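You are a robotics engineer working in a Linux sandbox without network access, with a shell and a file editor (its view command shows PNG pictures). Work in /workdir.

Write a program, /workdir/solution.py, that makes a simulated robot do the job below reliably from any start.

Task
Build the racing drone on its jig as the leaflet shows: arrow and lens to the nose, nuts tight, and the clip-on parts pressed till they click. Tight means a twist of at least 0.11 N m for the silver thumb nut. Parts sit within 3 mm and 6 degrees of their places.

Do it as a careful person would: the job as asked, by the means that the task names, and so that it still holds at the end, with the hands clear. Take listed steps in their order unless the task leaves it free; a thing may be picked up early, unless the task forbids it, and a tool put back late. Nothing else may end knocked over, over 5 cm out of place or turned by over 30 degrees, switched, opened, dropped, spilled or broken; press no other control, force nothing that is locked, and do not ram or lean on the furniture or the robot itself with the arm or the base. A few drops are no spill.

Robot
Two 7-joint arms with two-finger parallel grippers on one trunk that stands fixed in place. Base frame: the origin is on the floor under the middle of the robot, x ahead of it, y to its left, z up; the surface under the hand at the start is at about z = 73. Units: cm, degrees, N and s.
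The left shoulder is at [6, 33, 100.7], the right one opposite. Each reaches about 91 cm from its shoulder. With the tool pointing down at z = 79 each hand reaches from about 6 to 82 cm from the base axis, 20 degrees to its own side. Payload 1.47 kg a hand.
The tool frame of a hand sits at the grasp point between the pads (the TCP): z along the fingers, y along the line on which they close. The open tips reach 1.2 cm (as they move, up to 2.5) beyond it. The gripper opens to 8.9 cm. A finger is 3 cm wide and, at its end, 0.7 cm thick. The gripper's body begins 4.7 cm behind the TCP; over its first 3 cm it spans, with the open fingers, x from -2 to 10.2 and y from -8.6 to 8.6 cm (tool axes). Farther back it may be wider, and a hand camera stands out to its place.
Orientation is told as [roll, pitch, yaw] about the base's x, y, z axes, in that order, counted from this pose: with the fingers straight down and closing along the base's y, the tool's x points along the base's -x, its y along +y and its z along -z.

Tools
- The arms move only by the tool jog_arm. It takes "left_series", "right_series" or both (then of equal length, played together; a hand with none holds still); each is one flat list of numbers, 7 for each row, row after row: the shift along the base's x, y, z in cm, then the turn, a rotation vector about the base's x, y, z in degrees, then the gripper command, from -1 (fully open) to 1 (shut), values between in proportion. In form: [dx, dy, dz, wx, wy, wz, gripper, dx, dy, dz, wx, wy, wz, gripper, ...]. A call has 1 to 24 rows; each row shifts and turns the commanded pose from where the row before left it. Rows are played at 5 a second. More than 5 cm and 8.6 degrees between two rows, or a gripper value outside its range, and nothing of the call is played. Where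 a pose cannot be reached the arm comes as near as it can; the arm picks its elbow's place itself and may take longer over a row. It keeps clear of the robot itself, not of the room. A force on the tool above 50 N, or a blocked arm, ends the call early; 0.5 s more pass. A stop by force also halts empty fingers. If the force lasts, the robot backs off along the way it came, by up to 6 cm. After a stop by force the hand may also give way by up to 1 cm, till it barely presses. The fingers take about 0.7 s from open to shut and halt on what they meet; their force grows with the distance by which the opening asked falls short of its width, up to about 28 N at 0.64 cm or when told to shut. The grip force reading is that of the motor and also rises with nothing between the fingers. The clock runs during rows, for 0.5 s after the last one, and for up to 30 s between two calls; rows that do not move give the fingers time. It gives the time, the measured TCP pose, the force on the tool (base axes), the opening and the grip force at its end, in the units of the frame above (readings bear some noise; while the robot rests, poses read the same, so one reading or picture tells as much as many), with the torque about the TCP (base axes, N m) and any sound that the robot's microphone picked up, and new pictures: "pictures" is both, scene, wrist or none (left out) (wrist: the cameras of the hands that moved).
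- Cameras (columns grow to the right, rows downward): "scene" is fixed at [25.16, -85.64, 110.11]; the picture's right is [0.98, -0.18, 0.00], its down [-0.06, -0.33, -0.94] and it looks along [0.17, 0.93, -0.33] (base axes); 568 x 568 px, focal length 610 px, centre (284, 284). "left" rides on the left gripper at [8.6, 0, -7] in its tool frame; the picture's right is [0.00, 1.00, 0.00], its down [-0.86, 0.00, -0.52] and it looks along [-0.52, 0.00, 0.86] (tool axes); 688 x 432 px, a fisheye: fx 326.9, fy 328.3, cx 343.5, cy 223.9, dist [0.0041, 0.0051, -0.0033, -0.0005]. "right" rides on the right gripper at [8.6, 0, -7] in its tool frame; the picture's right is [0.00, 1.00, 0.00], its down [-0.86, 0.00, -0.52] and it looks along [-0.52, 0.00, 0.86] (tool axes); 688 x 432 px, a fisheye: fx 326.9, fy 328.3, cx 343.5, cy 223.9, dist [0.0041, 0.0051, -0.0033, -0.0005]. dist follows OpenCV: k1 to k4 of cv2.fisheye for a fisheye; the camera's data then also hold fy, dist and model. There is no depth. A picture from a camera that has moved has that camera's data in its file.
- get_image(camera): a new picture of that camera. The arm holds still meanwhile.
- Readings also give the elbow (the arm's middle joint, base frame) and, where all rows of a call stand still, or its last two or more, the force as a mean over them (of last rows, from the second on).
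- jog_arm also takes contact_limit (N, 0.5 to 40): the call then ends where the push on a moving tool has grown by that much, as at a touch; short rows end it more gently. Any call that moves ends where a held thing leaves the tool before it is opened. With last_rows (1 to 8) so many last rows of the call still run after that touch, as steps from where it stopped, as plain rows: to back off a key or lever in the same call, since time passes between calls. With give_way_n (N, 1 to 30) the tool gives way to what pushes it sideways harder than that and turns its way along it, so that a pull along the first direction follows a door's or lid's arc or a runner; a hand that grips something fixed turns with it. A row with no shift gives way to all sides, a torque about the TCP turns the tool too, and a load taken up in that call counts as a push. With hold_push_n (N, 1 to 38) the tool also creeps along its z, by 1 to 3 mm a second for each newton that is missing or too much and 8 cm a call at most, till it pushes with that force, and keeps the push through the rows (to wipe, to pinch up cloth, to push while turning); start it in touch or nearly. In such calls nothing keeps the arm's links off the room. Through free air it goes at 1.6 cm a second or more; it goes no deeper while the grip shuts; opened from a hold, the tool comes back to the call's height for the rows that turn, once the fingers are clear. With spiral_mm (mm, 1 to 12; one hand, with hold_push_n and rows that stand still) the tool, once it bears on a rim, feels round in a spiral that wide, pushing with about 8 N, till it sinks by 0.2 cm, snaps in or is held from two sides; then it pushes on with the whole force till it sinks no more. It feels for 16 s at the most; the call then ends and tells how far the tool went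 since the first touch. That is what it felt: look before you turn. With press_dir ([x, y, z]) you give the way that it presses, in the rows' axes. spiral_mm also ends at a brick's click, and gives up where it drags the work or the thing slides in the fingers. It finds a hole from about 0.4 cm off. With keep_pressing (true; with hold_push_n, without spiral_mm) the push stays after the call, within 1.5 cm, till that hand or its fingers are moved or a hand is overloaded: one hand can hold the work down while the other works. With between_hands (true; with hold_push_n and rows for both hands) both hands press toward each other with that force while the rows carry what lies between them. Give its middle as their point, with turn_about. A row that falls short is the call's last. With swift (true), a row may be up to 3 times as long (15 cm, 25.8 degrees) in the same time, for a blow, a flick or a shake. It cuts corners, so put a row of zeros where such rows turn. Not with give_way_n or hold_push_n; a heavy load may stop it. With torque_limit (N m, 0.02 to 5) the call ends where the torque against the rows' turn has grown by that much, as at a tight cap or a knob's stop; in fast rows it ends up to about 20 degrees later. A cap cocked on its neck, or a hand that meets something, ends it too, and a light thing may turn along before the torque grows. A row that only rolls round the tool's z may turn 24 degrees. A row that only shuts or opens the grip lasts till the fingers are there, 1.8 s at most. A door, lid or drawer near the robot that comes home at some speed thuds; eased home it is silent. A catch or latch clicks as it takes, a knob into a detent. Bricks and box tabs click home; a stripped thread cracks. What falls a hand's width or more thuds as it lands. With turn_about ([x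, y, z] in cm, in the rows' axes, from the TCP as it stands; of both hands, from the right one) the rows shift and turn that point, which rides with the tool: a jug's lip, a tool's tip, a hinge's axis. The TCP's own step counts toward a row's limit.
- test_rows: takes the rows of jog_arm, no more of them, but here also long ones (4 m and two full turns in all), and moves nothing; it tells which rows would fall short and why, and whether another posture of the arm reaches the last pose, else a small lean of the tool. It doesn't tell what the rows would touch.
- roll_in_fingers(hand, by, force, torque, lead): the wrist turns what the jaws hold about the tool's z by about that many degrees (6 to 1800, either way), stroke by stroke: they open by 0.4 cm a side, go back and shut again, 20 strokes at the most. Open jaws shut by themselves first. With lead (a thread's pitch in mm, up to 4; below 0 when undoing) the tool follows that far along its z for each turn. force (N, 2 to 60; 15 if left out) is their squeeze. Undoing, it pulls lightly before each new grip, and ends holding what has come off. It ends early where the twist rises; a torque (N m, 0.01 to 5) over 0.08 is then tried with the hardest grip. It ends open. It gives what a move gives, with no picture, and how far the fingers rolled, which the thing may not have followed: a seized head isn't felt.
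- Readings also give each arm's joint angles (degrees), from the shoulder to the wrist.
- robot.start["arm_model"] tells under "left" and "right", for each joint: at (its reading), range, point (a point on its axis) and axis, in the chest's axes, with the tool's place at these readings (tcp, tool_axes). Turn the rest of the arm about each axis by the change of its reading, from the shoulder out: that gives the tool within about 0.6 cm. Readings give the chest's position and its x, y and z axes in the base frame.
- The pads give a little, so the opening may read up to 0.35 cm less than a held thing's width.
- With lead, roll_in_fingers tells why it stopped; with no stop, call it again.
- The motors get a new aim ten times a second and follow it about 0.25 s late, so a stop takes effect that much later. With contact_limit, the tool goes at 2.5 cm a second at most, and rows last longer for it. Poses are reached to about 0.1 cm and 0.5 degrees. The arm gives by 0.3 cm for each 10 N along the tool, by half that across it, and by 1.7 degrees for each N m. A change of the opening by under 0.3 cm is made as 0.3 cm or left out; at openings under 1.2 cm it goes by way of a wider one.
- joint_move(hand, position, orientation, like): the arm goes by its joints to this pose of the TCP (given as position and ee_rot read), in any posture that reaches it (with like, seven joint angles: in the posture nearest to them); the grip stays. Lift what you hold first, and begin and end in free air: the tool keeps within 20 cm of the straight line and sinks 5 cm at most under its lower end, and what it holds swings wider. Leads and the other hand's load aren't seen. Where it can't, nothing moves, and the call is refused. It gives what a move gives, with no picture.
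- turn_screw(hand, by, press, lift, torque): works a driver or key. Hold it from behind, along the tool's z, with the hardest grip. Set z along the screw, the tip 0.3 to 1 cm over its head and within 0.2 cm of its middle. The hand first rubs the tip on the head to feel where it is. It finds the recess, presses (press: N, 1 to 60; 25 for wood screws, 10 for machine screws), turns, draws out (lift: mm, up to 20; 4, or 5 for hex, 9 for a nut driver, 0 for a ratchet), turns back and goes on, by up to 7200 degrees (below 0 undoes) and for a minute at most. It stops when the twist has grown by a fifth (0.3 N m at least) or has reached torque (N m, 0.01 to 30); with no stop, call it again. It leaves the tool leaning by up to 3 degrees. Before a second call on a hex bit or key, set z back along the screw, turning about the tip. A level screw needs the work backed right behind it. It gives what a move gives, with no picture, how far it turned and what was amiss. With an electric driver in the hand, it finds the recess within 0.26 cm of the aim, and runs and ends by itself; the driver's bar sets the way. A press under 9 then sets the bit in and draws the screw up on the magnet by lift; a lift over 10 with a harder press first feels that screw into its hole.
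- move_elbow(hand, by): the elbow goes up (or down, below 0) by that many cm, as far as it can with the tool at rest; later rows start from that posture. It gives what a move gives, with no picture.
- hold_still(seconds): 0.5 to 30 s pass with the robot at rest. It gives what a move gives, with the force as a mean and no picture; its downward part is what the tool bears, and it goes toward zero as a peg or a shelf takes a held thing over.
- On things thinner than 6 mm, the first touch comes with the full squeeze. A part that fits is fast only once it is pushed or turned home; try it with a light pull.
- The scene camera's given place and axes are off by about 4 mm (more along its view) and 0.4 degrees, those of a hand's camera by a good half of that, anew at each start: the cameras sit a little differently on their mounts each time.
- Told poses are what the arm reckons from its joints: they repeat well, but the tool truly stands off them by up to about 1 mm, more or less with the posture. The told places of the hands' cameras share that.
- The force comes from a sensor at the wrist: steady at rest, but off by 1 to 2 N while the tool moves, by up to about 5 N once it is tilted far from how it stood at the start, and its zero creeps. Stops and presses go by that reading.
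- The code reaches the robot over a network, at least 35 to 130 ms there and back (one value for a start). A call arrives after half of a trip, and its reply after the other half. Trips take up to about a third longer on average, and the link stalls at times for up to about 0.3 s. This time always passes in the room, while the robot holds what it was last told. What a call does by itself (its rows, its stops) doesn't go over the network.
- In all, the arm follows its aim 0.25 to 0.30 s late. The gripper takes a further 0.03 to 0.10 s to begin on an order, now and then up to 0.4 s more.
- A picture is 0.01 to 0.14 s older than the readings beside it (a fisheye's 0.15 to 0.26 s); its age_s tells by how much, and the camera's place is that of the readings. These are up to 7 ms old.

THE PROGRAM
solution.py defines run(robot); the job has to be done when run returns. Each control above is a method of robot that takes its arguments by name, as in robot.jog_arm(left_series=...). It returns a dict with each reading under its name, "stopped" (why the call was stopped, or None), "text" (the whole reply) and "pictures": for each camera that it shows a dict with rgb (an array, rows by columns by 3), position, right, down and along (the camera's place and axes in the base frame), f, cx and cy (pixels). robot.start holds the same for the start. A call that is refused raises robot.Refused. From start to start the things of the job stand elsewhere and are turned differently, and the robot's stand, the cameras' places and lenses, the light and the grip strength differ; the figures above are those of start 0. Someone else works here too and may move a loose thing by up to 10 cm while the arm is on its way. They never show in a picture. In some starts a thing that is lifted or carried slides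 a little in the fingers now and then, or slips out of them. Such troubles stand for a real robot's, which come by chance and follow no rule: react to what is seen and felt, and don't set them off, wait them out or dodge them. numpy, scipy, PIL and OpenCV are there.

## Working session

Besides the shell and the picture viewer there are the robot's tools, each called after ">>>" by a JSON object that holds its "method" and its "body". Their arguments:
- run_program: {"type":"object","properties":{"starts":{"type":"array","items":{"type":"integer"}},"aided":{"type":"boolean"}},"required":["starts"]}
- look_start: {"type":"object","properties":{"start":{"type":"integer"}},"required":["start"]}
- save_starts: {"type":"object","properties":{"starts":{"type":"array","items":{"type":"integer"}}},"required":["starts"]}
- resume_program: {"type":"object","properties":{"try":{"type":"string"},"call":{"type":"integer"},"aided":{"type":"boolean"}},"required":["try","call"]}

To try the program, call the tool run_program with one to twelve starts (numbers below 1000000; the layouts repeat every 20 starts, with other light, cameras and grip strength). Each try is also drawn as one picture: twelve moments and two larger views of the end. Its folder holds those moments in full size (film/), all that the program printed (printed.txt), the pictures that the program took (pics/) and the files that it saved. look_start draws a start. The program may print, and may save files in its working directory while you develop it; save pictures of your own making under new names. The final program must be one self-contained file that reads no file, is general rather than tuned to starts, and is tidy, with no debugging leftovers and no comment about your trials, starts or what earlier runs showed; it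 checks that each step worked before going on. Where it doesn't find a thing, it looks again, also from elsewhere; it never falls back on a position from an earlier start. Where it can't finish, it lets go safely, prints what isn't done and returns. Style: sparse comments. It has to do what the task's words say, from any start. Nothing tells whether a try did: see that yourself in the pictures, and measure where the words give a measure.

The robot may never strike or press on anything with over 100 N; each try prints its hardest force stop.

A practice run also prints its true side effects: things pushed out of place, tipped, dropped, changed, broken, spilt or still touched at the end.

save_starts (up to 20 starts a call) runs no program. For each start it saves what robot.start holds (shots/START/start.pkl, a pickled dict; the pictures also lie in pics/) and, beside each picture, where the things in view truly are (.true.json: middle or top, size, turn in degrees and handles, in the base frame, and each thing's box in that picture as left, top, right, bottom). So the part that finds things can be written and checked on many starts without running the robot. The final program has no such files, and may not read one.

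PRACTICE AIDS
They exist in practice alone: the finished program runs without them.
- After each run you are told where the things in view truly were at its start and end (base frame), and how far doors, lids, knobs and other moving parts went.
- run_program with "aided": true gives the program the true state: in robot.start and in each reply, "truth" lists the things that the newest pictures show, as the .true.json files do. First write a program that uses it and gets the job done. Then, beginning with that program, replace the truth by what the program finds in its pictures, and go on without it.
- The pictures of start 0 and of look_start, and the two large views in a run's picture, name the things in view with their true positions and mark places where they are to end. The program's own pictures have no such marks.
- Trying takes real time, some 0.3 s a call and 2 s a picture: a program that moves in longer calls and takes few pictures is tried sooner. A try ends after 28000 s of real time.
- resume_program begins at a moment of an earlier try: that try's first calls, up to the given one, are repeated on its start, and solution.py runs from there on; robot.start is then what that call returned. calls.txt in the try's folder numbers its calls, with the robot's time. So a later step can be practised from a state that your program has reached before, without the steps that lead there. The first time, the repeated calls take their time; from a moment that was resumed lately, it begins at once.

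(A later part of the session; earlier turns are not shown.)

```bash
cd /workdir; sed -n 915,1320p solution.py
```

```text
# ---------------------------------------------------------------- the robot

class Trouble(Exception):
    """A step didn't go as planned; the caller looks again and tries anew."""


def split_turn(T):
    """The tool's yaw, and the rotation vector by which it leans."""
    axis = np.cross(-Z, T[:3, 2])
    lean = unit(axis) * np.degrees(np.arctan2(norm(axis), -T[2, 2]))
    return yaw_of(rot(-lean) @ T[:3, :3] @ DOWN), lean


class Arm:
    """An arm's kinematics."""

    def __init__(self, start, side):
        model = start['arm_model'][side]
        chest = frame_of(start['chest position'], start['chest axes'])
        self.at, self.limits = np.array(model['at'], float), np.array(model['range'], float)
        self.points, self.axes = carry(chest, model['point']), unit(np.array(model['axis']) @ chest[:3, :3].T)
        self.tcp = chest @ frame_of(model['tcp'], model['tool_axes'])
        self.shoulder = self.points[0]
        self.base_way, self.wrist_way = np.sign([self.axes[0, 2], -self.axes[6] @ self.tcp[:3, 2]])
        self.bases = np.array([carry(chest, start['arm_model'][s]['point'][0])[:2] for s in ('left', 'right')])

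    def forward(self, joints):
        R, t = np.eye(3), np.zeros(3)
        points, axes = np.zeros((2, 7, 3))
        for i, turn in enumerate(rot(self.axes * (joints - self.at)[:, None])):
            points[i], axes[i] = R @ self.points[i] + t, R @ self.axes[i]
            R, t = R @ turn, t + R @ (self.points[i] - turn @ self.points[i])
        return pose(t, R) @ self.tcp, points, axes

    def bearing(self, T):
        return float(np.degrees(np.arctan2(*(T[:3, 3] - self.shoulder)[1::-1])))

    def distance(self, T):
        return norm((T[:3, 3] - self.shoulder)[:2])

    def twist(self, T):
        """How far the camera's side of the hand is turned away from straight outward."""
        return wrap(split_turn(T)[0] - 180 - self.bearing(T))

    def posture(self, T):
        """The joint angles, with the elbow straight above, that reach the pose; None if there are none."""
        joints = np.array([self.bearing(T) * self.base_way, 20, 0, 100, 0, 60, self.twist(T) * self.wrist_way])
        free = [0, 1, 3, 4, 5, 6]
        for _ in range(30):
            now, points, axes = self.forward(joints)
            miss = np.r_[T[:3, 3] - now[:3, 3], 20 * np.radians(rotvec(T[:3, :3] @ now[:3, :3].T))]
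            if np.abs(miss).max() < 0.03:
                inside = (joints > self.limits[:, 0] + 6) & (joints < self.limits[:, 1] - 6)
                return joints if inside.all() else None
            J = np.vstack([np.cross(axes, now[:3, 3] - points).T, 20 * axes.T])[:, free]
            step = np.degrees(J.T @ np.linalg.solve(J @ J.T + 0.5 * np.eye(6), miss))
            joints[free] += step * min(1, 25 / np.abs(step).max())
        return None

    def reaches(self, T):
        wrist = carry(T, [[0, 0, 0], [0, 0, -27]])[:, None, :2]
        return (np.linalg.norm(wrist - self.bases, axis=-1).min() > 16 and abs(self.twist(T)) < 163
                and self.distance(T) < 88 and self.posture(shifted(T, heading(self.bearing(T)) * 1.5)) is not None)


class Hand(Arm):
    """An arm with its gripper and camera. aim is the commanded pose; load is the held part, in the tool's frame."""

    def __init__(self, robot, readings, side):
        super().__init__(robot.start, side)
        self.robot, self.readings, self.side = robot, readings, side
        self.aim, self.order = self.T, self.gap
        self.load, self.width, self.clicks = None, 0.0, 0
        picture = robot.start['pictures'][side]
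        self.mount = inv(self.T) @ frame_of(picture['position'], [picture[k] for k in ('right', 'down', 'along')])

    def read(self, name):
        return np.array(self.readings[f'{self.side}_{name}'], float)

    @property
    def T(self):
        turn = Rotation.from_euler('xyz', self.read('ee_rot'), degrees=True).as_matrix()
        return pose(self.read('position'), turn @ DOWN)

    @property
    def gap(self):
        return float(self.read('finger_gap'))

    def bulk(self, gap=None):
        """Points that bound the hand and its load, in the tool's frame."""
        parts = [fingers(self.gap if gap is None else gap).corners, BODY.cloud]
        return np.vstack(parts + ([carry(self.load.T, self.load.kind.shape.corners)] if self.load else []))

    def call(self, name, **arguments):
        try:
            reply = getattr(self.robot, name)(**arguments)
        except self.robot.Refused as refusal:
            raise Trouble(f'{name} was refused: {refusal}') from refusal
        self.readings.update(reply)
        self.clicks += any(sound in str(reply.get('heard')) for sound in ('snap', 'click'))
        return reply

    def path(self, start, goal):
        """Poses from start to goal, one for each row; the wrist turns the way that its range allows."""
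        (yaw, lean), (end_yaw, end_lean) = split_turn(start), split_turn(goal)
        turn = wrap(end_yaw - yaw)
        if abs(turn) > 20:
            wound = self.read('joint angles')[6] * self.wrist_way
            wound += wrap(self.twist(start) - wound)
            turn = self.twist(goal) - wound + wrap(self.bearing(goal) - self.bearing(start))
        shift = goal[:3, 3] - start[:3, 3]
        count = int(max(norm(shift) / 3.5, (abs(turn) + norm(end_lean - lean)) / 7.5)) + 1
        nearest = min(25, self.distance(start), self.distance(goal))
        poses = []
        for s in np.arange(1, count + 1) / count:
            T = pose(start[:3, 3] + s * shift, rot(lean + s * (end_lean - lean)) @ tool(yaw + s * turn))
            poses.append(shifted(T, heading(self.bearing(T)) * max(nearest - self.distance(T), 0)))
        return poses

    def series(self, poses):
        way = [self.aim] + poses
        grip = np.clip(1 - 2 * self.order / WIDEST, -1, 1)
        rows = [np.r_[b[:3, 3] - a[:3, 3], rotvec(b[:3, :3] @ a[:3, :3].T), grip] for a, b in zip(way, way[1:])]
        return {self.side + '_series': np.ravel(rows).tolist()}

    def can_follow(self, poses):
        fewer = poses[::-1][::len(poses) // 24 + 1][::-1]
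        try:
            return 'fall short' not in self.robot.test_rows(**self.series(fewer))['text']
        except self.robot.Refused:
            return True

    def play(self, poses, **options):
        """Plays one row for each pose; tells whether they ran to their end."""
        rows = []
        for a, b in zip([self.aim] + poses, poses):
            step = offset(a, b)
            count = int(max(norm(step[:3]) / 4.8, norm(step[3:]) / 8.4)) + 1
            rows += [nudged(a, step * k / count) for k in range(1, count)] + [b]
        for first in range(0, len(rows), 24):
            part = rows[first:first + 24]
            stopped = self.call('jog_arm', **self.series(part), **options)['stopped']
            self.aim = part[-1]
            if stopped or 'hold_push_n' in options:
                self.aim = shifted(self.aim, Z * (self.T[2, 3] - self.aim[2, 3]))
            miss = offset(self.aim, self.T)
            short = norm(miss[:3]) > 0.5 or norm(miss[3:]) > 3
            if short:
                self.aim = self.T
            if self.load and (self.gap < 0.7 * self.width or 'left the tool' in (stopped or '')):
                name, self.load = self.load.kind.name, None
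                raise Trouble(f'the {name} slipped out of the fingers')
            if stopped or short:
                return False
        return True

    def follow(self, poses, rest=1, **options):
        return self.play(poses + poses[-1:] * rest, **options)

    def go(self, goal, **options):
        return self.follow(self.path(self.aim, goal), **options)

    def settle(self, goal, point=np.zeros(3), within=0.07):
        """Goes to the goal, and corrects by halves until this point of the tool's frame is close."""
        for _ in range(4):
            if not self.go(goal, rest=2, contact_limit=8):
                return False
            miss = carry(goal, point) - carry(self.T, point)
            if norm(miss * [1, 1, 0.4]) < within and norm(offset(self.T, goal)[3:]) < 0.7:
                return True
            self.aim = nudged(self.aim, offset(self.aim, self.T) * (0.8 if norm(miss) > 0.2 else 0.5))
        return self.go(goal)

    def lower(self, depth, marks, limit):
        """Goes straight down until it touches, slowly near the marked depths; tells whether it touched."""
        poses, done = [], 0.0
        while done < depth:
            done = min(done + (0.13 if any(-0.6 < done - mark < 0.3 for mark in marks) else 0.45), depth)
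            poses.append(shifted(self.aim, -Z * done))
        return not self.play(poses, contact_limit=limit)

    def press(self, force):
        """Presses down; aiming a little inward offsets the way the arm gives, so that the push is straight."""
        way = unit(-Z - 0.25 * heading(self.bearing(self.aim)))
        self.play([self.aim] * 12, hold_push_n=force, press_dir=way.tolist())

    def feel_in(self):
        self.play([self.aim] * 12, hold_push_n=10, press_dir=[0, 0, -1], spiral_mm=3)
        self.aim = self.T

    def jump(self, goal):
        """Goes by the joints, which also brings the elbow back to its best place."""
        joints = self.posture(goal)
        angles = Rotation.from_matrix(goal[:3, :3] @ DOWN).as_euler('xyz', degrees=True)
        try:
            reply = self.call('joint_move', hand=self.side, position=goal[:3, 3].tolist(), orientation=angles.tolist(),
                              **({} if joints is None else {'like': joints.tolist()}))
        except Trouble:
            return False
        self.aim = self.T if reply['stopped'] else goal
        return not reply['stopped']

    def open(self, gap):
        self.order, self.load = min(gap, WIDEST), None
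        self.play([self.aim] * 2)

    def grasp(self, width, slack=0.25):
        """Shuts on a part of this width; tells whether there is one. Wide open tips sink as they close, so they stop
        short without it."""
        for order in ([width - slack - 0.3] if width > 3 else []) + [0.0]:
            self.order = order
            self.play([self.aim] * 2)
            if abs(self.gap - width) > slack:
                return False
        return True

    def look(self):
        picture = self.robot.get_image(camera=self.side)['pictures'][self.side]
        return View(picture, self)


# ---------------------------------------------------------------- grips

LEANS = (0, 10, -10, 20, -20, 32, -32, 44)
QUARTERS = (0, 90, 180, 270)


class Grip:
    """A hold on a lying part, with the finger tips at this point. A direct one takes the part straight to its place
    or, if it has fallen over, into a better way to lie; the others only serve to fetch it.
    release is the hand's pose where it lets go of a fallen part, in the frame of the part as it will then lie."""

    def __init__(self, width, tips, yaw, pitch, direct):
        self.width, self.pitch, self.direct, self.release, self.cost = width, pitch, direct, None, abs(pitch) / 5
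        self.T = pose(tips, tool(yaw, pitch)) @ pose((0, 0, -tip_reach(width)))


def grips(width, x, z, yaws, steepest, low=None, pitches=LEANS):
    """Grips with the tips at (x, 0, z), direct up to the steepest lean. Leaning tips keep their lower corner at z or,
    on a round part, reach as far down its side as low allows."""
    out = []
    for yaw, pitch in product(yaws, pitches):
        edge = np.sign(pitch) * tool(yaw, pitch)[:, 0]
        corner, inset = z, 1.5
        if low is not None and pitch:
            corner = max(low, z - 1.5 * edge[2])
            inset = max((z - corner) / edge[2], 0.7)
        tips = [x, 0, corner + inset * edge[2]] + (1.5 - inset) * edge
        out.append(Grip(width, tips, yaw, pitch, abs(pitch) <= steepest))
    return out


def righting_grips(kind, centre, width):
    """Grips on a fallen part that close along the axis about which it has to be turned.
    The turn may stop short by a few degrees, which the part then falls by itself."""
    out, tips, lying = [], fingers(width).corners, [Thing(kind, kind.lies)]
    for yaw, pitch in product((0, 180), LEANS + (56,)):
        options = []
        for depth, aside in product((0.8, 0.5, 0.3, 0), (0, -0.15, 0.4, -0.4, 0.9, -0.9)):
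            place = carry(kind.lies, centre) + tool(yaw, pitch) @ [aside, 0, depth]
            T = Grip(width, place, yaw, pitch, False).T
            if carry(T, tips)[:, 2].min() < 0.03 or hand_clearance(T, width + 0.6, lying)[0] < 0.05:
                continue
            for short in np.sign(T[1, 1]) * np.array([0, 12, 22]):
                release = inv(kind.lies) @ T @ pose(turn=rot(Y * short))
                part, tip, body = (carry(kind.better.lies @ release, points)[:, 2].min()
                                   for points in (carry(inv(T), kind.lying_shape.corners), tips, BODY.corners))
                grip = Grip(width, place, yaw, pitch, part < tip + 1.2 and body > min(part, tip) + 1.1)
                grip.release = release
                grip.cost += 12 * max(part - tip, 0) + abs(short) / 4 + 10 * (0.8 - depth) ** 2 + abs(aside)
                options.append(grip)
        out += sorted(options, key=lambda grip: (not grip.direct, grip.cost))[:1]
    return out


def flipping_grips(kind, width, near, far, sides, slope):
    """Grips on a flat part that lies upside down, with the finger tips about the near end, for each of its sides.
    The hand can't turn it right over, but leans it on its far end, from where it falls the right way up."""
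    out = []
    leaning = pose((far, 0, 0), rot(-Y * slope)) @ pose((-far, 0, 0))
    for side, (x, yaw, pitch) in product(range(sides), ((-1.3, 0, 56), (0, 0, 0), (0, 180, 0))):
        grip, = grips(width, x, 0.06, [yaw], 56 if pitch else -1, pitches=[pitch])
        T = near @ grip.T
        grip.T, grip.release = pose(turn=360 * side / sides) @ T, leaning @ inv(kind.lies) @ T
        out.append(grip)
    return out


def hand_clearance(T, gap, things):
    """How far the fingers, and how far the hand's body, stay from the things."""
    out = []
    for part in (fingers(gap), BODY):
        least = 9.0
        for thing in things:
            between, shape = inv(T) @ thing.T, thing.kind.shape
            if norm(between[:3, 3]) < thing.kind.radius + (14 if part is not BODY else 24):
                least = min(least, part.clearance(carry(between, shape.cloud)).min(),
                            shape.clearance(carry(inv(between), part.corners)).min())
        out.append(least)
    return out


def plain_grips():
    """The grips on each kind of part as it is laid out."""
    table = {
        CLAMP: grips(5.49, 0, 0.03, QUARTERS, 0), CLAMP_ON_BLOCK: grips(5.49, 0, 0.85, QUARTERS, 0),
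        SPEED: grips(4.09, 0, 0.06, QUARTERS, 0), FLIGHT: grips(4.09, 0, 0.06, QUARTERS, 0),
        POD: grips(2.6, 0, 1.0, (0, 180), 10), DECK: grips(5.49, 0, 2.0, (0, 180), 0),
        NUT: grips(1.77, 0, 0.6, range(0, 360, 30), 0, 0.08),
        BATTERY: grips(2.9, 0, 1.5, (0, 180), 10) + grips(7.38, 0, 1.5, (90, 270), -1),
        LYING_ANTENNA: grips(1.8, -2.0, 0.55, (0, 180), -1) + grips(1.45, 0.9, 0.2, [0], 56, pitches=(44, 50, 56))}
    for grip in table[LYING_ANTENNA]:
        grip.release = inv(LYING_ANTENNA.lies) @ grip.T
    for arm in ARMS.values():
        table[arm] = (grips(1.47, 3.5, 0.08, [0], 20) + grips(1.47, 3.5, 0.08, [180], -1)
                      + grips(2.7, MOTOR, 1.0, (45, 90, 135, 225, 270, 315), -1, 0.55))
    for propeller in PROPELLERS.values():
        table[propeller] = grips(1.36, 0, 0.82, range(0, 360, 30), 20, 0.78)
    return table


def fallen_grips():
    """The other ways in which parts may come to lie, with the grips that right them."""
    # The sides that a part may fall on, each righted by way of the one before it, and where and how wide it is held.
    falls = [*((arm, [side], (MOTOR, 0, 1.46), 2.7, colour) for colour, arm in ARMS.items() for side in (Y, -Y)),
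             (NUT, [X - Z, X, Z], (0, 0, 0.82), 1.77, 'odd'),
             *((POD, [side], (0.5, 0, 1.4), 2.95, 'orange') for side in (Y, -Y)),
             *((POD, sides, (0, 0, 1.3), 2.6, 'orange') for sides in ([X - Z], [-X, Z])),
             (DECK, [Y], (0, 0, 2.93), 8.3, 'dark'), (DECK, [X, Z], (-POST, 0, 2.93), 6.78, 'dark'),
             (BATTERY, [X], (0, 0, 1.5), 2.9, 'yellow')]
    table = {}
    for kind, sides, centre, width, colour in falls:
        for side in sides:
            kind = fallen_kind(kind, side, centre, colour)
            table[kind] = righting_grips(kind, centre, width)
            if kind.better in ARMS.values():
                bar = carry(kind.lies, (3.7, 0, 0.36)) * [1, 1, 0.3]
                table[kind] += [Grip(0.72, bar, yaw, 0, False) for yaw in (90, 270)]
    kind = rolled_kind(BATTERY, (0, 0, 1.5))
    table[kind] = righting_grips(kind, (0, 0, 1.5), 7.38) + grips(3.0, 0, 1.5, (90, 270), -1)
    for grip in table[kind]:
        # Only then does the camera see a flank, which tells the way to roll it.
        grip.direct &= grip.pitch < 0
    for colour, sweep in (('red', -8.5), ('blue', 8.5)):
        spots = [(tone, points + 0.5 * Z) for tone, points in PROPELLERS[colour].spots]
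        kind = upturned_kind(PROPELLERS[colour], 120, spots)
        table[kind] = flipping_grips(kind, 1.5, pose((5, 0, 0), sweep), -3.2, 3, 66)
    for board, colour in ((SPEED, 'green'), (FLIGHT, 'purple')):
        chips = dots([-1, 0, 1], [-0.5, 0.5], 0.5)
        spots = [(colour, dots([-0.6, 0, 0.6], [-1.5, 1.5], 0.5)), ('dark', chips), ('-' + colour, chips)]
        kind = upturned_kind(board, 180, spots + board.spots[-1:])
        table[kind] = flipping_grips(kind, 4.09, pose((1.56, 0, 0)), -2.05, 4, 71)
    return table


AS_LAID_OUT = plain_grips()
GRIPS = {**AS_LAID_OUT, ANTENNA: grips(1.8, 0, 0.85, QUARTERS, 10), **fallen_grips()}
MOTOR_GRIPS = grips(2.7, MOTOR, 1.3, (0, 180), 0, pitches=[0])


def rests(name, upset=False):
    """The ways in which this part may lie; there are more once it has been upset."""
    return [kind for kind in (GRIPS if upset else AS_LAID_OUT) if kind.name == name]


# ---------------------------------------------------------------- the leaflet

class Step:
    """One part's place, told in the frame of the jig or of the part that an earlier step, the host, put in.
    Above that place the part meets posts, pins or a rim at the entries, and a clip or thread at stop.
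    part is the thing once it is there, and hold the hand that put it in, with its pose."""

    def __init__(self, kind, place, yaw, entries, stop=0.0, clips=False, host=None):
        self.kind, self.stop, self.clips, self.host = kind, stop, clips, host
        self.part, self.hold, self.done, self.regrips, self.roomy = None, None, False, 0, {}
        self.entries = [z - place[2] for z in entries]
        period = 30 if kind is NUT or kind in PROPELLERS.values() else kind.period
        self.goals = [pose(place, yaw + float(angle)) for angle in range(0, 360, period)]


def leaflet_steps():
    colours, both = ('blue', 'red') * 2, (POST_TIP, PIN_TIP)
    stack, rim = PLATE_TOP + 0.9, PLATE_TOP + SOCKET_DEPTH
    arms = [Step(ARMS[colours[k]], (a * POST, b * POST, PLATE_TOP + 0.03), 45 + 90 * k, both)
            for k, (a, b) in enumerate(CORNERS)]
    deck = Step(DECK, (0, 0, stack), 0, [POST_TIP, POST_TIP - 2.8])
    return arms + [
        Step(CLAMP, (0, 0, stack - 0.3), 0, both),
        Step(SPEED, (0, 0, stack), 0, [PIN_TIP]),
        Step(FLIGHT, (0, 0, stack + 0.8), 0, [PIN_TIP]),
        Step(ANTENNA, (TAIL_SOCKET, 0, PLATE_TOP + 0.03), 0, [rim], 0.17, True),
        Step(POD, (NOSE_SOCKET, 0, PLATE_TOP + 0.03), 0, [rim], 0.15, True),
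        deck,
        *(Step(NUT, (a * POST, b * POST, stack + 3.05), 0, [POST_TIP], 0.6) for a, b in CORNERS),
        Step(BATTERY, (0, 0, 3.1), 0, [3.5], 0.16, True, deck),
        *(Step(PROPELLERS[colour], (MOTOR, 0, 2.29), 0, [SHAFT_TIP], 0.22, True, arm)
          for colour, arm in zip(colours, arms))]


# ---------------------------------------------------------------- the job

HIGH, CLEAR = 14.0, 9.5
NUT_TORQUE, NUT_PITCH = 0.16, 0.8
SEARCH = [(0, 0), (1, 0), (-1, 0), (0.5, 0.9), (-0.5, -0.9), (-0.5, 0.9), (0.5, -0.9), (2, 0), (-2, 0)]
# Rounds of looking: by the nearer or the farther hand, how far it leans outward, and where about the jig.
```

```bash
cd /workdir; sed -n 1320,1660p solution.py
```

```text
# Rounds of looking: by the nearer or the farther hand, how far it leans outward, and where about the jig.
LOOKOUTS = [
    (min, 15, [(11, -36), (-13, -36), (-13, -12), (11, -12), (11, 12), (-13, 12), (-13, 36), (11, 36)]),
    (min, 15, [(0, 46), (18, 24), (-2, 24), (-20, 24), (-20, 0), (19, 0), (18, -24), (-2, -24), (-20, -24), (0, -46)]),
    (min, 40, [(-18, -50), (-18, -30), (-18, 30), (-18, 50)]),
    (max, 25, [(10, 30), (10, 14), (-6, 16), (-6, -16), (10, -14), (10, -30)])]


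class Bench:
    """The hands and what is known of the table. upset names the parts that may no longer lie as they were laid out."""

    def __init__(self, robot):
        self.readings = dict(robot.start)
        self.hands = [Hand(robot, self.readings, side) for side in ('left', 'right')]
        self.active = None
        self.level = 73.0
        self.table = self.jig = None
        self.loose, self.built, self.fixed, self.tried, self.upset = [], [], [], [], set()
        self.steps = leaflet_steps()

    # ------------------------------------------------------------ getting about

    def park(self, hand):
        return pose([22, 60 * np.sign(hand.shoulder[1]), self.level + 36], tool(180))

    def use(self, hand):
        if self.active not in (None, hand):
            self.swing(self.active, self.park(self.active))
        self.active = hand

    def height(self, T, bulk):
        return carry(T, bulk)[:, 2].min() - self.level

    def raised(self, T, bulk, height=CLEAR):
        """The pose, or the nearest above it at which all of the bulk is this high over the table."""
        return shifted(T, Z * max(0.0, height - self.height(T, bulk)))

    def leaflet_room(self, T, bulk):
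        return 9.0 if self.table is None else self.table.leaflet.clearance(carry(T, bulk)).min()

    def route(self, hand, start, goal, bulk, height=CLEAR):
        """Up, across and down to the goal, round or over the leaflet."""
        up, over = self.raised(start, bulk, height), self.raised(goal, bulk, height)
        back = [shifted(T, -heading(hand.bearing(T)) * max(hand.distance(T) - 40, 0)) for T in (up, over)]
        high = [self.raised(T, bulk, height + 24) for T in (up, over)]
        for via in ([], back[:1], back[1:], back, high):
            stops = [up] + via + [over]
            across = [self.raised(T, bulk, height) for a, b in zip(stops, stops[1:]) for T in hand.path(a, b)]
            if all(self.leaflet_room(T, bulk) > 2.0 for T in across[:-1]):
                break
        poses = hand.path(start, up) + [up] if up[2, 3] > start[2, 3] + 0.3 else []
        return poses + across + ([over] + hand.path(over, goal) if over[2, 3] > goal[2, 3] + 0.01 else [])

    def travel(self, hand, goal, height=CLEAR):
        if not hand.follow(self.route(hand, hand.aim, goal, hand.bulk(), height), rest=2):
            raise Trouble('the arm was stopped on its way')

    def vault(self, hand, goal, height):
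        """Rises to this height and goes to the goal by the joints, if that way is clear; tells whether it did."""
        bulk = hand.bulk()
        if self.height(hand.T, bulk) < height - 0.7:
            hand.go(self.raised(hand.aim, bulk, height))
        first, last = hand.read('joint angles'), hand.posture(goal)
        way = [] if last is None else [hand.forward(q)[0] for q in np.linspace(first, last, 14)]
        clear = all(self.leaflet_room(T, bulk) > 3 and self.height(T, bulk) > 11 for T in way)
        return bool(way) and clear and hand.jump(goal)

    def swing(self, hand, goal):
        """Takes the empty hand to a pose high over the table."""
        self.use(hand)
        try:
            if not self.vault(hand, goal, HIGH):
                self.travel(hand, goal, HIGH)
        except Trouble:
            if not self.vault(hand, self.park(hand), HIGH + 14):
                raise
            self.travel(hand, goal, HIGH)

    def look_down(self, spot, height, which=min, lean=15, asides=(0,)):
        """A picture with the spot well in view, clear of the fingers; the camera may stand aside of it."""
        hand = which(self.hands, key=lambda hand: norm(hand.shoulder[:2] - spot[:2]))
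        turns = (180, lean), (180, 31), (135, 15), (225, 15), (90, 15), (270, 15)
        for (yaw, pitch), aside in product(turns, asides):
            R = tool(yaw, pitch)
            T = pose(np.r_[spot[:2], self.level + height] - R @ (CAMERA + aside * Y), R)
            if hand.posture(T) is not None and hand.distance(T) > 17 and self.leaflet_room(T, hand.bulk()) > 1:
                self.swing(hand, T)
                return hand.look()
        return None

    # ------------------------------------------------------------ looking

    def screens(self, view, things=(), load=None):
        out = [(fingers(view.gap), view.tcp, 0.12)] + [(t.kind.shape, t.T, 0.08) for t in things]
        return out + ([(load.kind.shape, view.tcp @ load.T, 0.12)] if load else [])

    def find_jig(self):
        for spot in ((52, 8), (40, 8), (64, 8), (52, 30), (52, -15)):
            view = self.look_down(spot, 42)
            found = sightings([view], self.level, [JIG]) if view else []
            if found and found[0].score > 0.4:
                fit = Fit(JIG.shape, view, found[0].T, [1, 1, 0.02, 0.01, 0.01, 5], flat(0.8, 6), self.screens(view))
                self.jig = Thing(JIG, fit.T)
                return
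        raise Trouble('the jig is not to be seen')

    def feel_table(self, hand):
        """The table's height beside the jig, as this arm reckons it."""
        space = self.table.space(self.others(None))
        places = np.dstack([self.table.xy, np.full(space.shape, self.level)])[::4, ::4][space[::4, ::4] > 3]
        hand.order, bulk = 1.5, hand.bulk(1.5)
        tried = []
        for place in sorted(places, key=lambda p: norm(p - self.jig.place) + 0.3 * hand.distance(pose(p))):
            T = self.raised(pose(place, tool(hand.bearing(pose(place)) + 180)), bulk, 0)
            if any(norm(place - p) < 6 for p in tried) or self.room(hand, T, 1.5, self.others(None)) < 1:
                continue
            self.swing(hand, self.raised(T, bulk, HIGH))
            hand.go(shifted(T, Z * 4.5))
            touched = hand.lower(6, [4, 4.5, 5, 5.5], 3)
            level = self.level + self.height(hand.T, hand.bulk())
            hand.go(self.raised(T, bulk, HIGH))
            tried.append(place)
            if (touched and level < self.level + 0.3) or len(tried) > 2:
                return level
        return self.level

    def calibrate(self, hand):
        """Finds how the camera sits on the hand, from the jig seen from several sides and from its own fingers."""
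        jig = pose([*self.jig.place[:2], self.feel_table(hand)], yaw_of(self.jig.T))
        hand.open(WIDEST)
        views = []
        for twist, pitch in ((-135, 0), (-70, 20), (0, 0), (0, 40), (70, 20), (135, 0)):
            R = tool(hand.bearing(jig) + 180 + twist, pitch)
            T = pose(carry(jig, [0, 0, 2]) - R @ (CAMERA + 23 * rot(Y * 10) @ SIGHT), R)
            T = self.raised(T, hand.bulk(), HIGH)
            if hand.reaches(T) and self.leaflet_room(T, hand.bulk()) > 2:
                self.swing(hand, T)
                views.append(hand.look())
        hand.jig, told = jig, hand.mount
        for reach in (0.8, 0.2):
            fits = [(v, Fit(JIG.shape, v, hand.jig, [0.5, 0.5, 0.5, 1, 1, 3], flat(reach, 2), self.screens(v)),
                     None, [0.04, 0.06]) for v in views]
            fits += [(v, Fit(fingers(v.gap), v, v.tcp, [0.1] * 3 + [0.3] * 3, flat(0.15, 0), []), v.tcp, [0.07, 0.2])
                     for v in views if reach < 0.5]
            terms = [(v.tcp @ told, inv(v.cam) @ fit.T, known,
                      np.linalg.inv(np.linalg.cholesky(fit.cov + np.diag(np.repeat(noise, 3) ** 2))))
                     for v, fit, known, noise in fits if fit.support > 0.45]

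            def misses(x):
                errors = [weight @ offset(nudged(cam, x[:6]) @ seen, nudged(jig, x[6:]) if at is None else at)
                          for cam, seen, at, weight in terms]
                return np.hstack(errors + [x / ([0.3] * 6 + [1, 1, 0.02, 0.03, 0.03, 2])])

            x = least_squares(misses, np.zeros(12), loss='soft_l1', diff_step=1e-4).x
            hand.mount, hand.jig = nudged(told, x[:6]), nudged(jig, x[6:] * [1, 1, 1, 0, 0, 1])

    def survey(self):
        """Looks over the whole table, and from other places too if that doesn't show all the parts still to go in."""
        wanted = Counter(step.kind.name for step in self.steps if step.part is None)
        kinds = [kind for name in wanted for kind in rests(name)]
        views, found = [], []
        for which, lean, lookouts in LOOKOUTS:
            height = 34 if views and self.table else 42
            spots = [carry(self.jig.T, (x, y, 0)) for x, y in lookouts]
            new = [view for view in (self.look_down(spot, height, which, lean) for spot in spots) if view]
            views += new
            found = sorted(found + sightings(new, self.level, kinds), key=lambda t: -t.score)
            table = self.table or Table(views, self.level, self.jig.T)
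            if table.leaflet is None:
                continue
            self.table = table
            table.update(views)
            self.loose = table.sort_out(found, wanted, [self.jig] + self.built)
            for thing in self.loose:
                self.refine(thing.view, thing, 0.8)
            for name in self.upset & set(wanted):
                self.find_fallen(name, wanted[name], views)
            if sum(thing.score > 0.5 for thing in self.loose) == sum(wanted.values()):
                break
        if self.table is None:
            raise Trouble('the leaflet is not to be seen')

    def find_fallen(self, name, count, views):
        """Looks closely at what may be such a part, however it lies, until all of them are found."""
        doubtful = [t for t in self.loose if t.kind.name == name and t.score < 0.7]
        self.loose = [t for t in self.loose if t not in doubtful]
        missing = count - sum(t.kind.name == name for t in self.loose)
        kinds = [kind for kind in rests(name, True) if kind not in AS_LAID_OUT]
        found = doubtful + sightings(views, self.level, kinds) if missing else []
        for thing in self.table.sort_out(found, {name: 5}, self.others(None)):
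            view = missing and self.look_down(thing.middle, 22, asides=(9, -9))
            if view and self.spot(view, thing) and self.table.sort_out([thing], {name: 1}, self.others(None)):
                self.loose.append(Thing(thing.kind, thing.T))
                missing -= 1

    def start(self):
        """Finds the jig and the parts, and calibrates both hands."""
        for hand in self.hands:
            hand.open(WIDEST)
            if not hand.jump(self.park(hand)):
                self.travel(hand, self.park(hand))
        self.find_jig()
        self.survey()
        for hand in self.hands[::-1]:
            self.calibrate(hand)
        self.jig.T = nudged(self.hands[0].jig, offset(self.hands[0].jig, self.hands[1].jig) / 2)
        self.level = self.table.level = self.jig.T[2, 3]
        for thing in self.loose:
            thing.T = shifted(thing.T, Z * (self.level - thing.place[2]))
            self.refine(thing.view, thing, 0.5)
            thing.view = None

    # ------------------------------------------------------------ choosing a grip

    def effort(self, hand, T):
        return max(abs(hand.distance(T) - 46) - 12, 0) / 6 + max(abs(hand.twist(T)) - 100, 0) / 25

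    def room(self, hand, T, gap, things):
        """The fingers' clearance at this pose; below 0 if the hand can't get there."""
        bulk = hand.bulk(gap)
        if not (hand.reaches(T) and hand.reaches(self.raised(T, bulk))) or self.leaflet_room(T, bulk) < 0.7:
            return -1.0
        if self.height(T, BODY.corners) < 1.0:
            return -1.0
        tips, body = hand_clearance(T, gap, things)
        return tips if body > 0.5 else -1.0

    def others(self, thing):
        return [t for t in self.loose + self.fixed + self.built + [self.jig] if t is not thing]

    def pick_cost(self, hand, thing, grip):
        """How awkward it is to take the thing with this grip; None if that can't be done."""
        tries = sum(h is hand and g in (grip, None) and norm(place - thing.place) < 2 for h, g, place in self.tried)
        room = self.room(hand, thing.lying @ grip.T, grip.width + 1.0, self.others(thing))
        return None if room < 0.1 or tries > 1 else 4 * max(0.8 - room, 0) + tries

    def overhang(self, thing, T):
        """What it costs that the thing, at this pose, reaches out over parts that are still to be picked up."""
        points = carry(T, thing.kind.shape.cloud)[:, None, :2]
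        gaps = [np.linalg.norm(points - t.cloud[:, :2], axis=-1).min() for t in self.loose
                if t is not thing and norm(t.place - T[:3, 3]) < t.kind.radius + thing.kind.radius + 4]
        return 3 * max(0, 3 - min(gaps, default=3))

    def has_room(self, hand, grip, step, T):
        """Whether the hand can be at this pose to put the step's part in."""
        key = hand, grip, T.tobytes()
        if key not in step.roomy:
            step.roomy[key] = self.room(hand, T, grip.width + 0.4, self.built + [self.jig]) > -0.3
        return step.roomy[key]

    def holds(self, thing, direct):
        """The hands and grips that can take the thing, the easiest first."""
        holds = [(self.effort(hand, thing.lying @ grip.T) + grip.cost, hand, grip)
                 for hand in self.hands for grip in GRIPS[thing.kind] if grip.direct or not direct]
        holds = [(cost, self.pick_cost(hand, thing, grip), hand, grip) for cost, hand, grip in holds]
        holds = [(cost + extra, hand, grip, None) for cost, extra, hand, grip in holds if extra is not None]
        return sorted(holds, key=lambda hold: hold[0])

    def choose(self, thing, step):
        """The easiest (cost, hand, grip, goal) that takes the thing straight to its place or rights it, or None."""
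        if thing.kind.better:
            return next(iter(self.holds(thing, True)), None)
        base = step.host.part.T if step.host else self.jig.T
        options, overhangs = [], [self.overhang(thing, base @ goal) for goal in step.goals]
        for hand, grip in product(self.hands, (g for g in GRIPS[thing.kind] if g.direct)):
            pick = thing.lying @ grip.T
            effort, twist = self.effort(hand, pick) + abs(grip.pitch) / 3, hand.twist(pick)
            for goal, overhang in zip(step.goals, overhangs):
                put = base @ goal @ inv(thing.kind.lies) @ grip.T
                cost = effort + self.effort(hand, put) + overhang + abs(twist - hand.twist(put)) / 300
                options.append((cost, hand, grip, goal, put))
        best, extra = None, {}
        for cost, hand, grip, goal, put in sorted(options, key=lambda o: o[0]):
            if best and cost >= best[0]:
                break
            if (hand, grip) not in extra:
                extra[hand, grip] = self.pick_cost(hand, thing, grip)
            if extra[hand, grip] is None or (best and cost + extra[hand, grip] >= best[0]):
                continue
            if self.has_room(hand, grip, step, put):
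                best = cost + extra[hand, grip], hand, grip, goal
        return best

    def clearing(self, hand, thing, grip, kind, step):
        """Where on the bare table the hand can lay the thing down as this kind, if possible so that it can go in
        from there: the thing as it will lie, and the hand's pose."""
        others, righting = self.others(thing), kind is thing.kind.better
        space = self.table.space(others)
        places = np.dstack([self.table.xy, np.full(space.shape, self.level)])[::8, ::8][space[::8, ::8] > 2.5]
        middle = kind.lying_shape.cloud.mean(0) * [1, 1, 0]
        held = grip.release if righting else inv(thing.kind.lies) @ grip.T
        bulk = np.vstack([fingers(grip.width).corners, carry(inv(grip.T), thing.kind.lying_shape.corners)])
        costs = [abs(hand.distance(pose(p)) - 46) + 0.6 * norm(p - self.jig.place)
                 - 3 * righting * min(space[tuple(self.table.cells(p))], 9) for p in places]
        tried = []
        for place in places[np.argsort(costs)]:
            if len(tried) > 25 or any(norm(place - p) < 5 for p in tried):
                continue
            things = [Thing(kind, pose(place, float(yaw)) @ pose(-middle) @ kind.lies) for yaw in range(0, 360, 45)]
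            things = [t for t in things if space[tuple(self.table.cells(t.cloud).T)].min() > 1.5
                      and self.leaflet_room(t.T, t.kind.shape.cloud) > 3 and self.table.within(t.cloud[:, :2], 4).all()]
            tried += [place] if things else []
            options = []
            for laid in things:
                T = self.raised(shifted(laid.T @ held, -Z * self.height(laid.T @ held, bulk)), BODY.corners, 1.1)
                body = carry(T, BODY.cloud)
                beneath = self.table.cells(body[body[:, 2] < self.level + 3])
                if space[tuple(beneath.T)].all() and self.room(hand, T, grip.width + 1.0, others) > 0.5:
                    choice = self.choose(laid, step)
                    if choice or righting:
                        options.append(((choice[0] if choice else 99) + self.effort(hand, T), laid, T))
            if options:
                return min(options, key=lambda o: o[0])[1:]
        return None

    # ------------------------------------------------------------ taking a part

    def spot(self, view, thing, reach=4.0):
        """Updates a loose thing's pose from a close view; tells whether it is still there."""
        upset = thing.kind.name in self.upset
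        plan = Plan([view], self.level, thing.place, thing.kind.radius * (1 + upset) + reach + 2, 0.12)
        options = [(0, thing)]
        for kind in rests(thing.kind.name, upset):
            found = [t for yaw in np.arange(0.0, kind.period, 7.5)
                     for t in plan.find(kind, 0.25, [yaw]) if norm(t.middle - thing.middle) < reach]
            for t in found:
                t.score -= 0.05 * norm(t.middle - thing.middle)
            found = sorted(found, key=lambda t: -t.score)[:36 if upset else 12]
            found = [t for t in found if t.score > 0.6 * found[0].score]
            if kind is thing.kind and (kind.better or not found):
                found.append(Thing(kind, thing.T))
            fits = [(self.refine(view, t, 0.8), t) for t in found]
            options += sorted(fits, key=lambda fit: fit[0] + 0.5 * fit[1].score)[-1:]
        support, best = max(options, key=lambda fit: fit[0] + 0.04 * (fit[1].kind is thing.kind))
        if support > 0.4:
            was = yaw_of(thing.lying)
            thing.T = pose(best.place, was + wrap(yaw_of(best.lying) - was, best.kind.period)) @ best.kind.lies
            thing.kind = best.kind
        return support > 0.4

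    def refine(self, view, thing, reach):
```

```bash
cd /workdir; sed -n 1660,1980p solution.py
```

```text
    def refine(self, view, thing, reach):
        """Fits a lying thing's edges to the view; returns the share of them that match."""
        kind = thing.kind
        fit = Fit(kind.lying_shape, view, thing.lying, [reach, reach, 0.03, 0.1, 0.1, 6],
                  flat(reach, 0 if kind.period == 1 else 8), self.screens(view))
        if fit.support > 0.3:
            thing.T = pose(fit.T[:3, 3], yaw_of(fit.T)) @ kind.lies
        if kind.name not in self.upset:
            return fit.support
        return fit.likeness + (0.25 * lettering(view, thing.T) if kind.name == BATTERY.name else 0)

    def pick(self, hand, thing, grip, target):
        """Takes the thing, to carry it to the target; returns False if a close look calls for another plan."""
        planned = Thing(thing.kind, thing.T)
        try:
            self.swing(hand, self.raised(thing.lying @ grip.T, hand.bulk(WIDEST), HIGH))
        except Trouble:
            self.tried += [(hand, grip, thing.place)] * 2
            raise
        if hand.gap < WIDEST - 0.3:
            hand.open(WIDEST)
        if not self.spot(hand.look(), thing):
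            self.tried.append((hand, None, thing.place))
            raise Trouble(f'the {thing.kind.name} is no longer where it was')
        change = offset(planned.lying, thing.lying)
        if thing.kind is not planned.kind or norm(change[:3]) > 1.0 or abs(change[5]) > 15:
            return False
        self.tried.append((hand, grip, thing.place))
        T = thing.lying @ grip.T
        hand.order = gap = min(grip.width + 1.0, WIDEST)
        bulk = hand.bulk(gap)
        loaded = np.vstack([bulk, carry(inv(T), thing.cloud)])
        if not hand.can_follow(hand.path(hand.aim, T) + self.route(hand, T, target, loaded)):
            self.tried.append(self.tried[-1])
            return False
        if not hand.settle(self.raised(T, bulk, max(4.2, thing.cloud[:, 2].max() - self.level + 0.8)), within=0.1):
            raise Trouble('the hand met something')
        floor, rise = shifted(T, -Z * self.height(T, bulk)), 0.0
        if min(hand_clearance(floor, gap, self.others(None))) > 0.05:
            depth = hand.aim[2, 3] - floor[2, 3]
            hand.lower(depth + 0.45, [depth], 3)
            rise = hand.T[2, 3] - floor[2, 3]
            if rise > 0.3:
                raise Trouble('the fingers met something')
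        elif hand.lower(hand.aim[2, 3] - T[2, 3], [], 5):
            raise Trouble('the fingers met something')
        hand.go(shifted(T, Z * rise))
        load = Thing(thing.kind, inv(shifted(hand.T, -Z * rise)) @ thing.T)
        slack = 0.5 if thing.kind.better else 0.25
        held = hand.grasp(grip.width, slack)
        if not held or self.see_load(hand.look(), load, swing=0) > 2 * slack:
            hand.open(gap)
            raise Trouble(f'the grip on the {thing.kind.name} is amiss')
        self.loose.remove(thing)
        self.table.vacate(thing)
        if thing.kind is CLAMP_ON_BLOCK:
            self.fixed = [Thing(BLOCK, thing.lying)]
        hand.load, hand.width, load.home = load, grip.width, (thing, T)
        return True

    def see_load(self, view, load, margin=0.22, swing=12):
        """Finds how the part sits in the fingers now, having swung by up to this angle; returns by about how many cm
        that has changed. A large change has to match the picture better than a small one by the margin."""
        middle = pose((0, 0, tip_reach(view.gap) - 0.5))
        shape = Shape().add(load.kind.shape, inv(middle) @ load.T)
        guess, screens = view.tcp @ middle, self.screens(view)
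        near = Fit(shape, view, guess, [0.12, 0.1, 0.04, 0.5, 0.6, 1.5], flat(0.3, 1.5), screens)
        wide = Fit(shape, view, guess, [0.6, 0.1, 0.6, 0.7, 0.6 + 0.6 * swing, 1.5], [1, 0, 1, 0, swing, 0], screens)
        fit = wide if wide.support > near.support + margin else near
        if fit.support < 0.25:
            return 9.0
        load.T = inv(view.tcp) @ fit.T @ inv(middle) @ load.T
        change = offset(guess, fit.T)
        return norm(change[[0, 2]]) + abs(change[4]) / 25

    def put_down(self, hand, thing, T):
        """Sets the load down with the hand at this pose, where it is to lie as this thing."""
        T = self.raised(T, hand.bulk(), 0)
        self.travel(hand, shifted(T, Z * 4))
        hand.lower(4 + min(1, self.height(T, BODY.corners) - 0.6), [4], 4)
        if hand.T[2, 3] > T[2, 3] + 0.9:
            self.table.bare &= ~self.table.footprint([thing])
            raise Trouble(f"the {thing.kind.name} won't go down on the table")
        self.let_go(hand)
        self.loose.append(thing)

    def let_go(self, hand):
        hand.open(max(hand.gap, hand.width) + 0.6 if hand.order == 0 else hand.gap)
        hand.go(self.raised(hand.aim, hand.bulk(), CLEAR + 1), rest=2)
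        hand.open(WIDEST)

    def move(self, thing, kind, step):
        """Lays the thing down elsewhere as this kind; tells whether there was a way to."""
        for _, hand, grip, _ in self.holds(thing, kind is thing.kind.better)[:4]:
            place = self.clearing(hand, thing, grip, kind, step)
            if place:
                if self.pick(hand, thing, grip, place[1]):
                    self.upset.add(kind.name)
                    self.put_down(hand, *place)
                return True
        return False

    def prepare(self, thing, step):
        """Rights a thing that can't go straight in, or moves it to a better place; tells whether there was a way to."""
        kinds = [thing.kind.better, thing.kind] if thing.kind.better else [step.kind]
        return any(self.move(thing, kind, step) for kind in kinds)

    # ------------------------------------------------------------ putting a part in

    def see_base(self, hand, view, host):
        """The pose of the jig, or of a host part on it: as this view shows it, and as it should be."""
        jig = Fit(JIG.shape, view, hand.jig, [0.12, 0.12, 0.08, 0.12, 0.12, 0.2], flat(0.2, 0),
                  self.screens(view, self.built, hand.load))
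        if host is None:
            return jig.T, jig.T
        parts, play = ([host] + [t for t in self.built if t.kind is NUT], 0) if host.kind is DECK else ([host], 5)
        shape = Shape()
        for part in parts:
            shape.add(part.kind.shape, inv(host.T) @ part.T)
        guess = jig.T @ inv(self.jig.T) @ host.T
        fit = Fit(shape, view, guess, [0.06, 0.06, 0.03, 0.3, 0.3, 0.5 + play / 2], flat(0.15, play),
                  self.screens(view, [t for t in self.built if t not in parts], hand.load))
        return fit.T, guess

    def insert(self, hand, step, goal):
        """Lowers the held part over its post or into its socket and presses it home; returns its place as seen."""
        entry, name, held = step.entries[0], step.kind.name, hand.load.T
        seat = (hand.jig @ inv(self.jig.T) @ step.host.part.T if step.host else hand.jig) @ goal

        def over(height):
            return seat @ pose((0, 0, height)) @ inv(hand.load.T)

        def left():
            return carry(inv(seat) @ hand.T, hand.load.T[:3, 3])[2]

        hover = entry + max(2.0, norm(split_turn(over(0))[1]) / 6)
        self.travel(hand, over(hover))
        upright = norm(split_turn(over(0))[1]) < 20
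        for attempt, (ahead, aside) in enumerate(SEARCH):
            view = hand.look()
            slide = self.see_load(view, hand.load, 0.1 if attempt and step.kind is not NUT else 0.22)
            room = self.room(hand, over(0), hand.width + 0.4, self.built + [self.jig])
            if slide > (0.23 if step.regrips < 2 else 5) or (room < -0.5 and norm(offset(held, hand.load.T)[3:]) > 4):
                step.regrips += 1
                raise Trouble(f'the {name} has slid in the fingers')
            seat = self.see_base(hand, view, step.host and step.host.part)[0] @ goal
            across = hand.T[:3, 1] * [1, 1, 0]
            hand.settle(shifted(over(entry + 0.5), 0.13 * (ahead * np.cross(across, Z) + aside * across)),
                        hand.load.T[:3, 3])
            clicks, start = hand.clicks, left()
            hand.lower(start + 0.45, [start - z for z in step.entries + [step.stop]], 5)
            on_rim = upright and (step.clips or attempt > 1)
            if step.stop + (0.07 if step.clips else 0.2) < left() < entry + (0.2 if on_rim else -0.08):
                hand.feel_in()
                if left() > step.stop + 0.15:
                    hand.lower(left() + 0.45, [left() - step.stop], 8)
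            if step.clips and left() < max(step.stop + 0.15, (step.stop + entry) / 2):
                for force in (15, 24, 33):
                    if hand.clicks == clicks:
                        hand.press(force)
                hand.press(2)
            if step.clips and hand.clicks > clicks:
                return pose(carry(hand.T, hand.load.T[:3, 3]) - Z * left(), seat[:3, :3])
            if not step.clips and left() < step.stop + 0.2:
                return seat
            hand.go(shifted(hand.aim, Z * (entry + 0.6 - left())))
            hand.go(over(hover), rest=2)
        raise Trouble(f"the {name} won't go on")

    def screw(self, hand, most):
        """Runs the nut down by up to this angle; tells whether it twice wouldn't turn under the twist asked for."""
        hand.load, rolled, stops = None, 0.0, 0
        while stops < 2 and rolled < most - 60:
            reply = hand.call('roll_in_fingers', hand=hand.side, by=60 if stops else min(1800, most - rolled), force=15,
                              torque=NUT_TORQUE, lead=NUT_PITCH)
            hand.aim, hand.order = hand.T, hand.gap
            rolled += max(reply.get('fingers rolled', 0), 30)
            stops = stops + 1 if 'twist' in (reply['stopped'] or '') else 0
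        return stops == 2

    def straddle(self, hand, T, gap):
        """Brings the open jaws down around a part on the jig."""
        hand.order = gap
        if not hand.settle(shifted(T, Z * 2.2), within=0.1) or hand.lower(2.2, [], 5):
            raise Trouble('the fingers met something')
        hand.settle(T)

    def straighten(self, arm):
        """Centres a motor between the jaws if its arm has crept aside."""
        holds = [(self.effort(hand, arm.T @ grip.T) + (hand is not self.active), hand, grip)
                 for hand, grip in product(self.hands, MOTOR_GRIPS)
                 if self.room(hand, arm.T @ grip.T, grip.width + 1.8, self.others(arm)) > 0.1]
        if not holds:
            return
        _, hand, grip = min(holds, key=lambda hold: hold[0])
        for _ in range(2):
            self.swing(hand, self.raised(arm.T @ grip.T, hand.bulk(), HIGH))
            seen, straight = self.see_base(hand, hand.look(), arm)
            aside = carry(inv(straight) @ seen, [MOTOR, 0, 0])[1]
            if abs(aside) < 0.15:
                return
            self.straddle(hand, straight @ grip.T, grip.width + 1.8)
            hand.grasp(grip.width)
            self.let_go(hand)

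    def tighten(self, step):
        """Tightens a nut that is on its thread. The arms creep as the first is turned, and then they are clamped one
        by one, so they are set straight just before and after it gets tight."""
        arms = [] if self.is_clamped() else self.built[:4]
        for arm in arms:
            self.straighten(arm)
        hand, T = step.hold
        self.swing(hand, self.raised(T, hand.bulk(), HIGH))
        self.straddle(hand, T, 2.9)
        step.done = self.screw(hand, 4000)
        self.let_go(hand)
        if not step.done:
            raise Trouble("the nut won't get tight")
        for arm in arms[1:]:
            self.straighten(arm)

    def is_clamped(self):
        return any(step.done for step in self.steps if step.kind is NUT)

    def is_in_place(self, hand, kind, seat):
        for turn in (0, 60, -60):
            if turn:
                T = self.raised(pose(seat[:3, 3], rot(Z * turn) @ tool(hand.bearing(seat) + 180)), hand.bulk(), HIGH)
                self.travel(hand, T)
            view = hand.look()
            fit = Fit(kind.shape, view, seat, [0.3, 0.3, 0.2, 1, 1, 3], flat(0.5, 4), self.screens(view, self.built))
            miss = offset(seat, fit.T)
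            if fit.support > 0.3 and norm(miss[:3]) < 0.4 and abs(miss[5]) < 6:
                return True
        return False

    def install(self, step):
        """Puts one of the step's parts in, or else moves one to a place from which that can be done."""
        name = step.kind.name
        things = sorted((t for t in self.loose if t.kind.name == name), key=lambda t: norm(t.place - self.jig.place))
        for thing in things:
            choice = not thing.kind.better and self.choose(thing, step)
            if choice:
                break
        else:
            if not any(self.prepare(thing, step) for thing in things):
                raise Trouble(f'no {name} is within reach')
            return
        _, hand, grip, goal = choice
        target = (step.host.part.T if step.host else self.jig.T) @ goal
        if not self.pick(hand, thing, grip, target @ inv(thing.kind.lies) @ grip.T):
            return
        seat = self.insert(hand, step, goal)
        step.hold = hand, seat @ inv(hand.load.T)
        fast = step.kind is not NUT or self.screw(hand, 4000 if self.is_clamped() else 1900)
        self.let_go(hand)
        if not self.is_in_place(hand, step.kind, seat):
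            raise Trouble(f"the {name} doesn't sit as it should")
        step.part, step.done = Thing(step.kind, target), fast
        self.built.append(step.part)

    def set_aside(self, hand):
        """Puts a held part back where it was taken; tells whether it lies there as before."""
        try:
            if hand.load:
                self.put_down(hand, *hand.load.home)
                return True
        except Trouble as trouble:
            print(trouble)
        if hand.load:
            hand.lower(self.height(hand.T, hand.bulk()) + 1, [], 4)
        self.let_go(hand)
        return False

    def complete(self, step):
        """Does the step; after any trouble it lets go, looks again if need be, and tries anew."""
        self.tried, troubles = [], Counter()
        for _ in range(16):
            try:
                if step.part:
                    self.tighten(step)
                else:
                    self.install(step)
            except Trouble as trouble:
                print(trouble)
                troubles[str(trouble)] += 1
                self.upset.add(step.kind.name)
                known = self.set_aside(self.active)
                if troubles[str(trouble)] > 4:
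                    break
                if not (known or step.part):
                    self.survey()
            if step.done:
                return
        raise Trouble(f'the {step.kind.name} could not be put in')

    def finish(self):
        if self.active:
            self.set_aside(self.active)
            self.swing(self.active, self.park(self.active))


def run(robot):
    bench = Bench(robot)
    try:
        bench.start()
        for step in bench.steps:
            bench.complete(step)
    except Trouble as trouble:
        print(trouble)
    try:
        bench.finish()
    except Trouble as trouble:
        print(trouble)
    missing = [step.kind.name for step in bench.steps if not step.done]
    print('Not done: ' + ', '.join(missing) if missing else 'The drone is built.')
```

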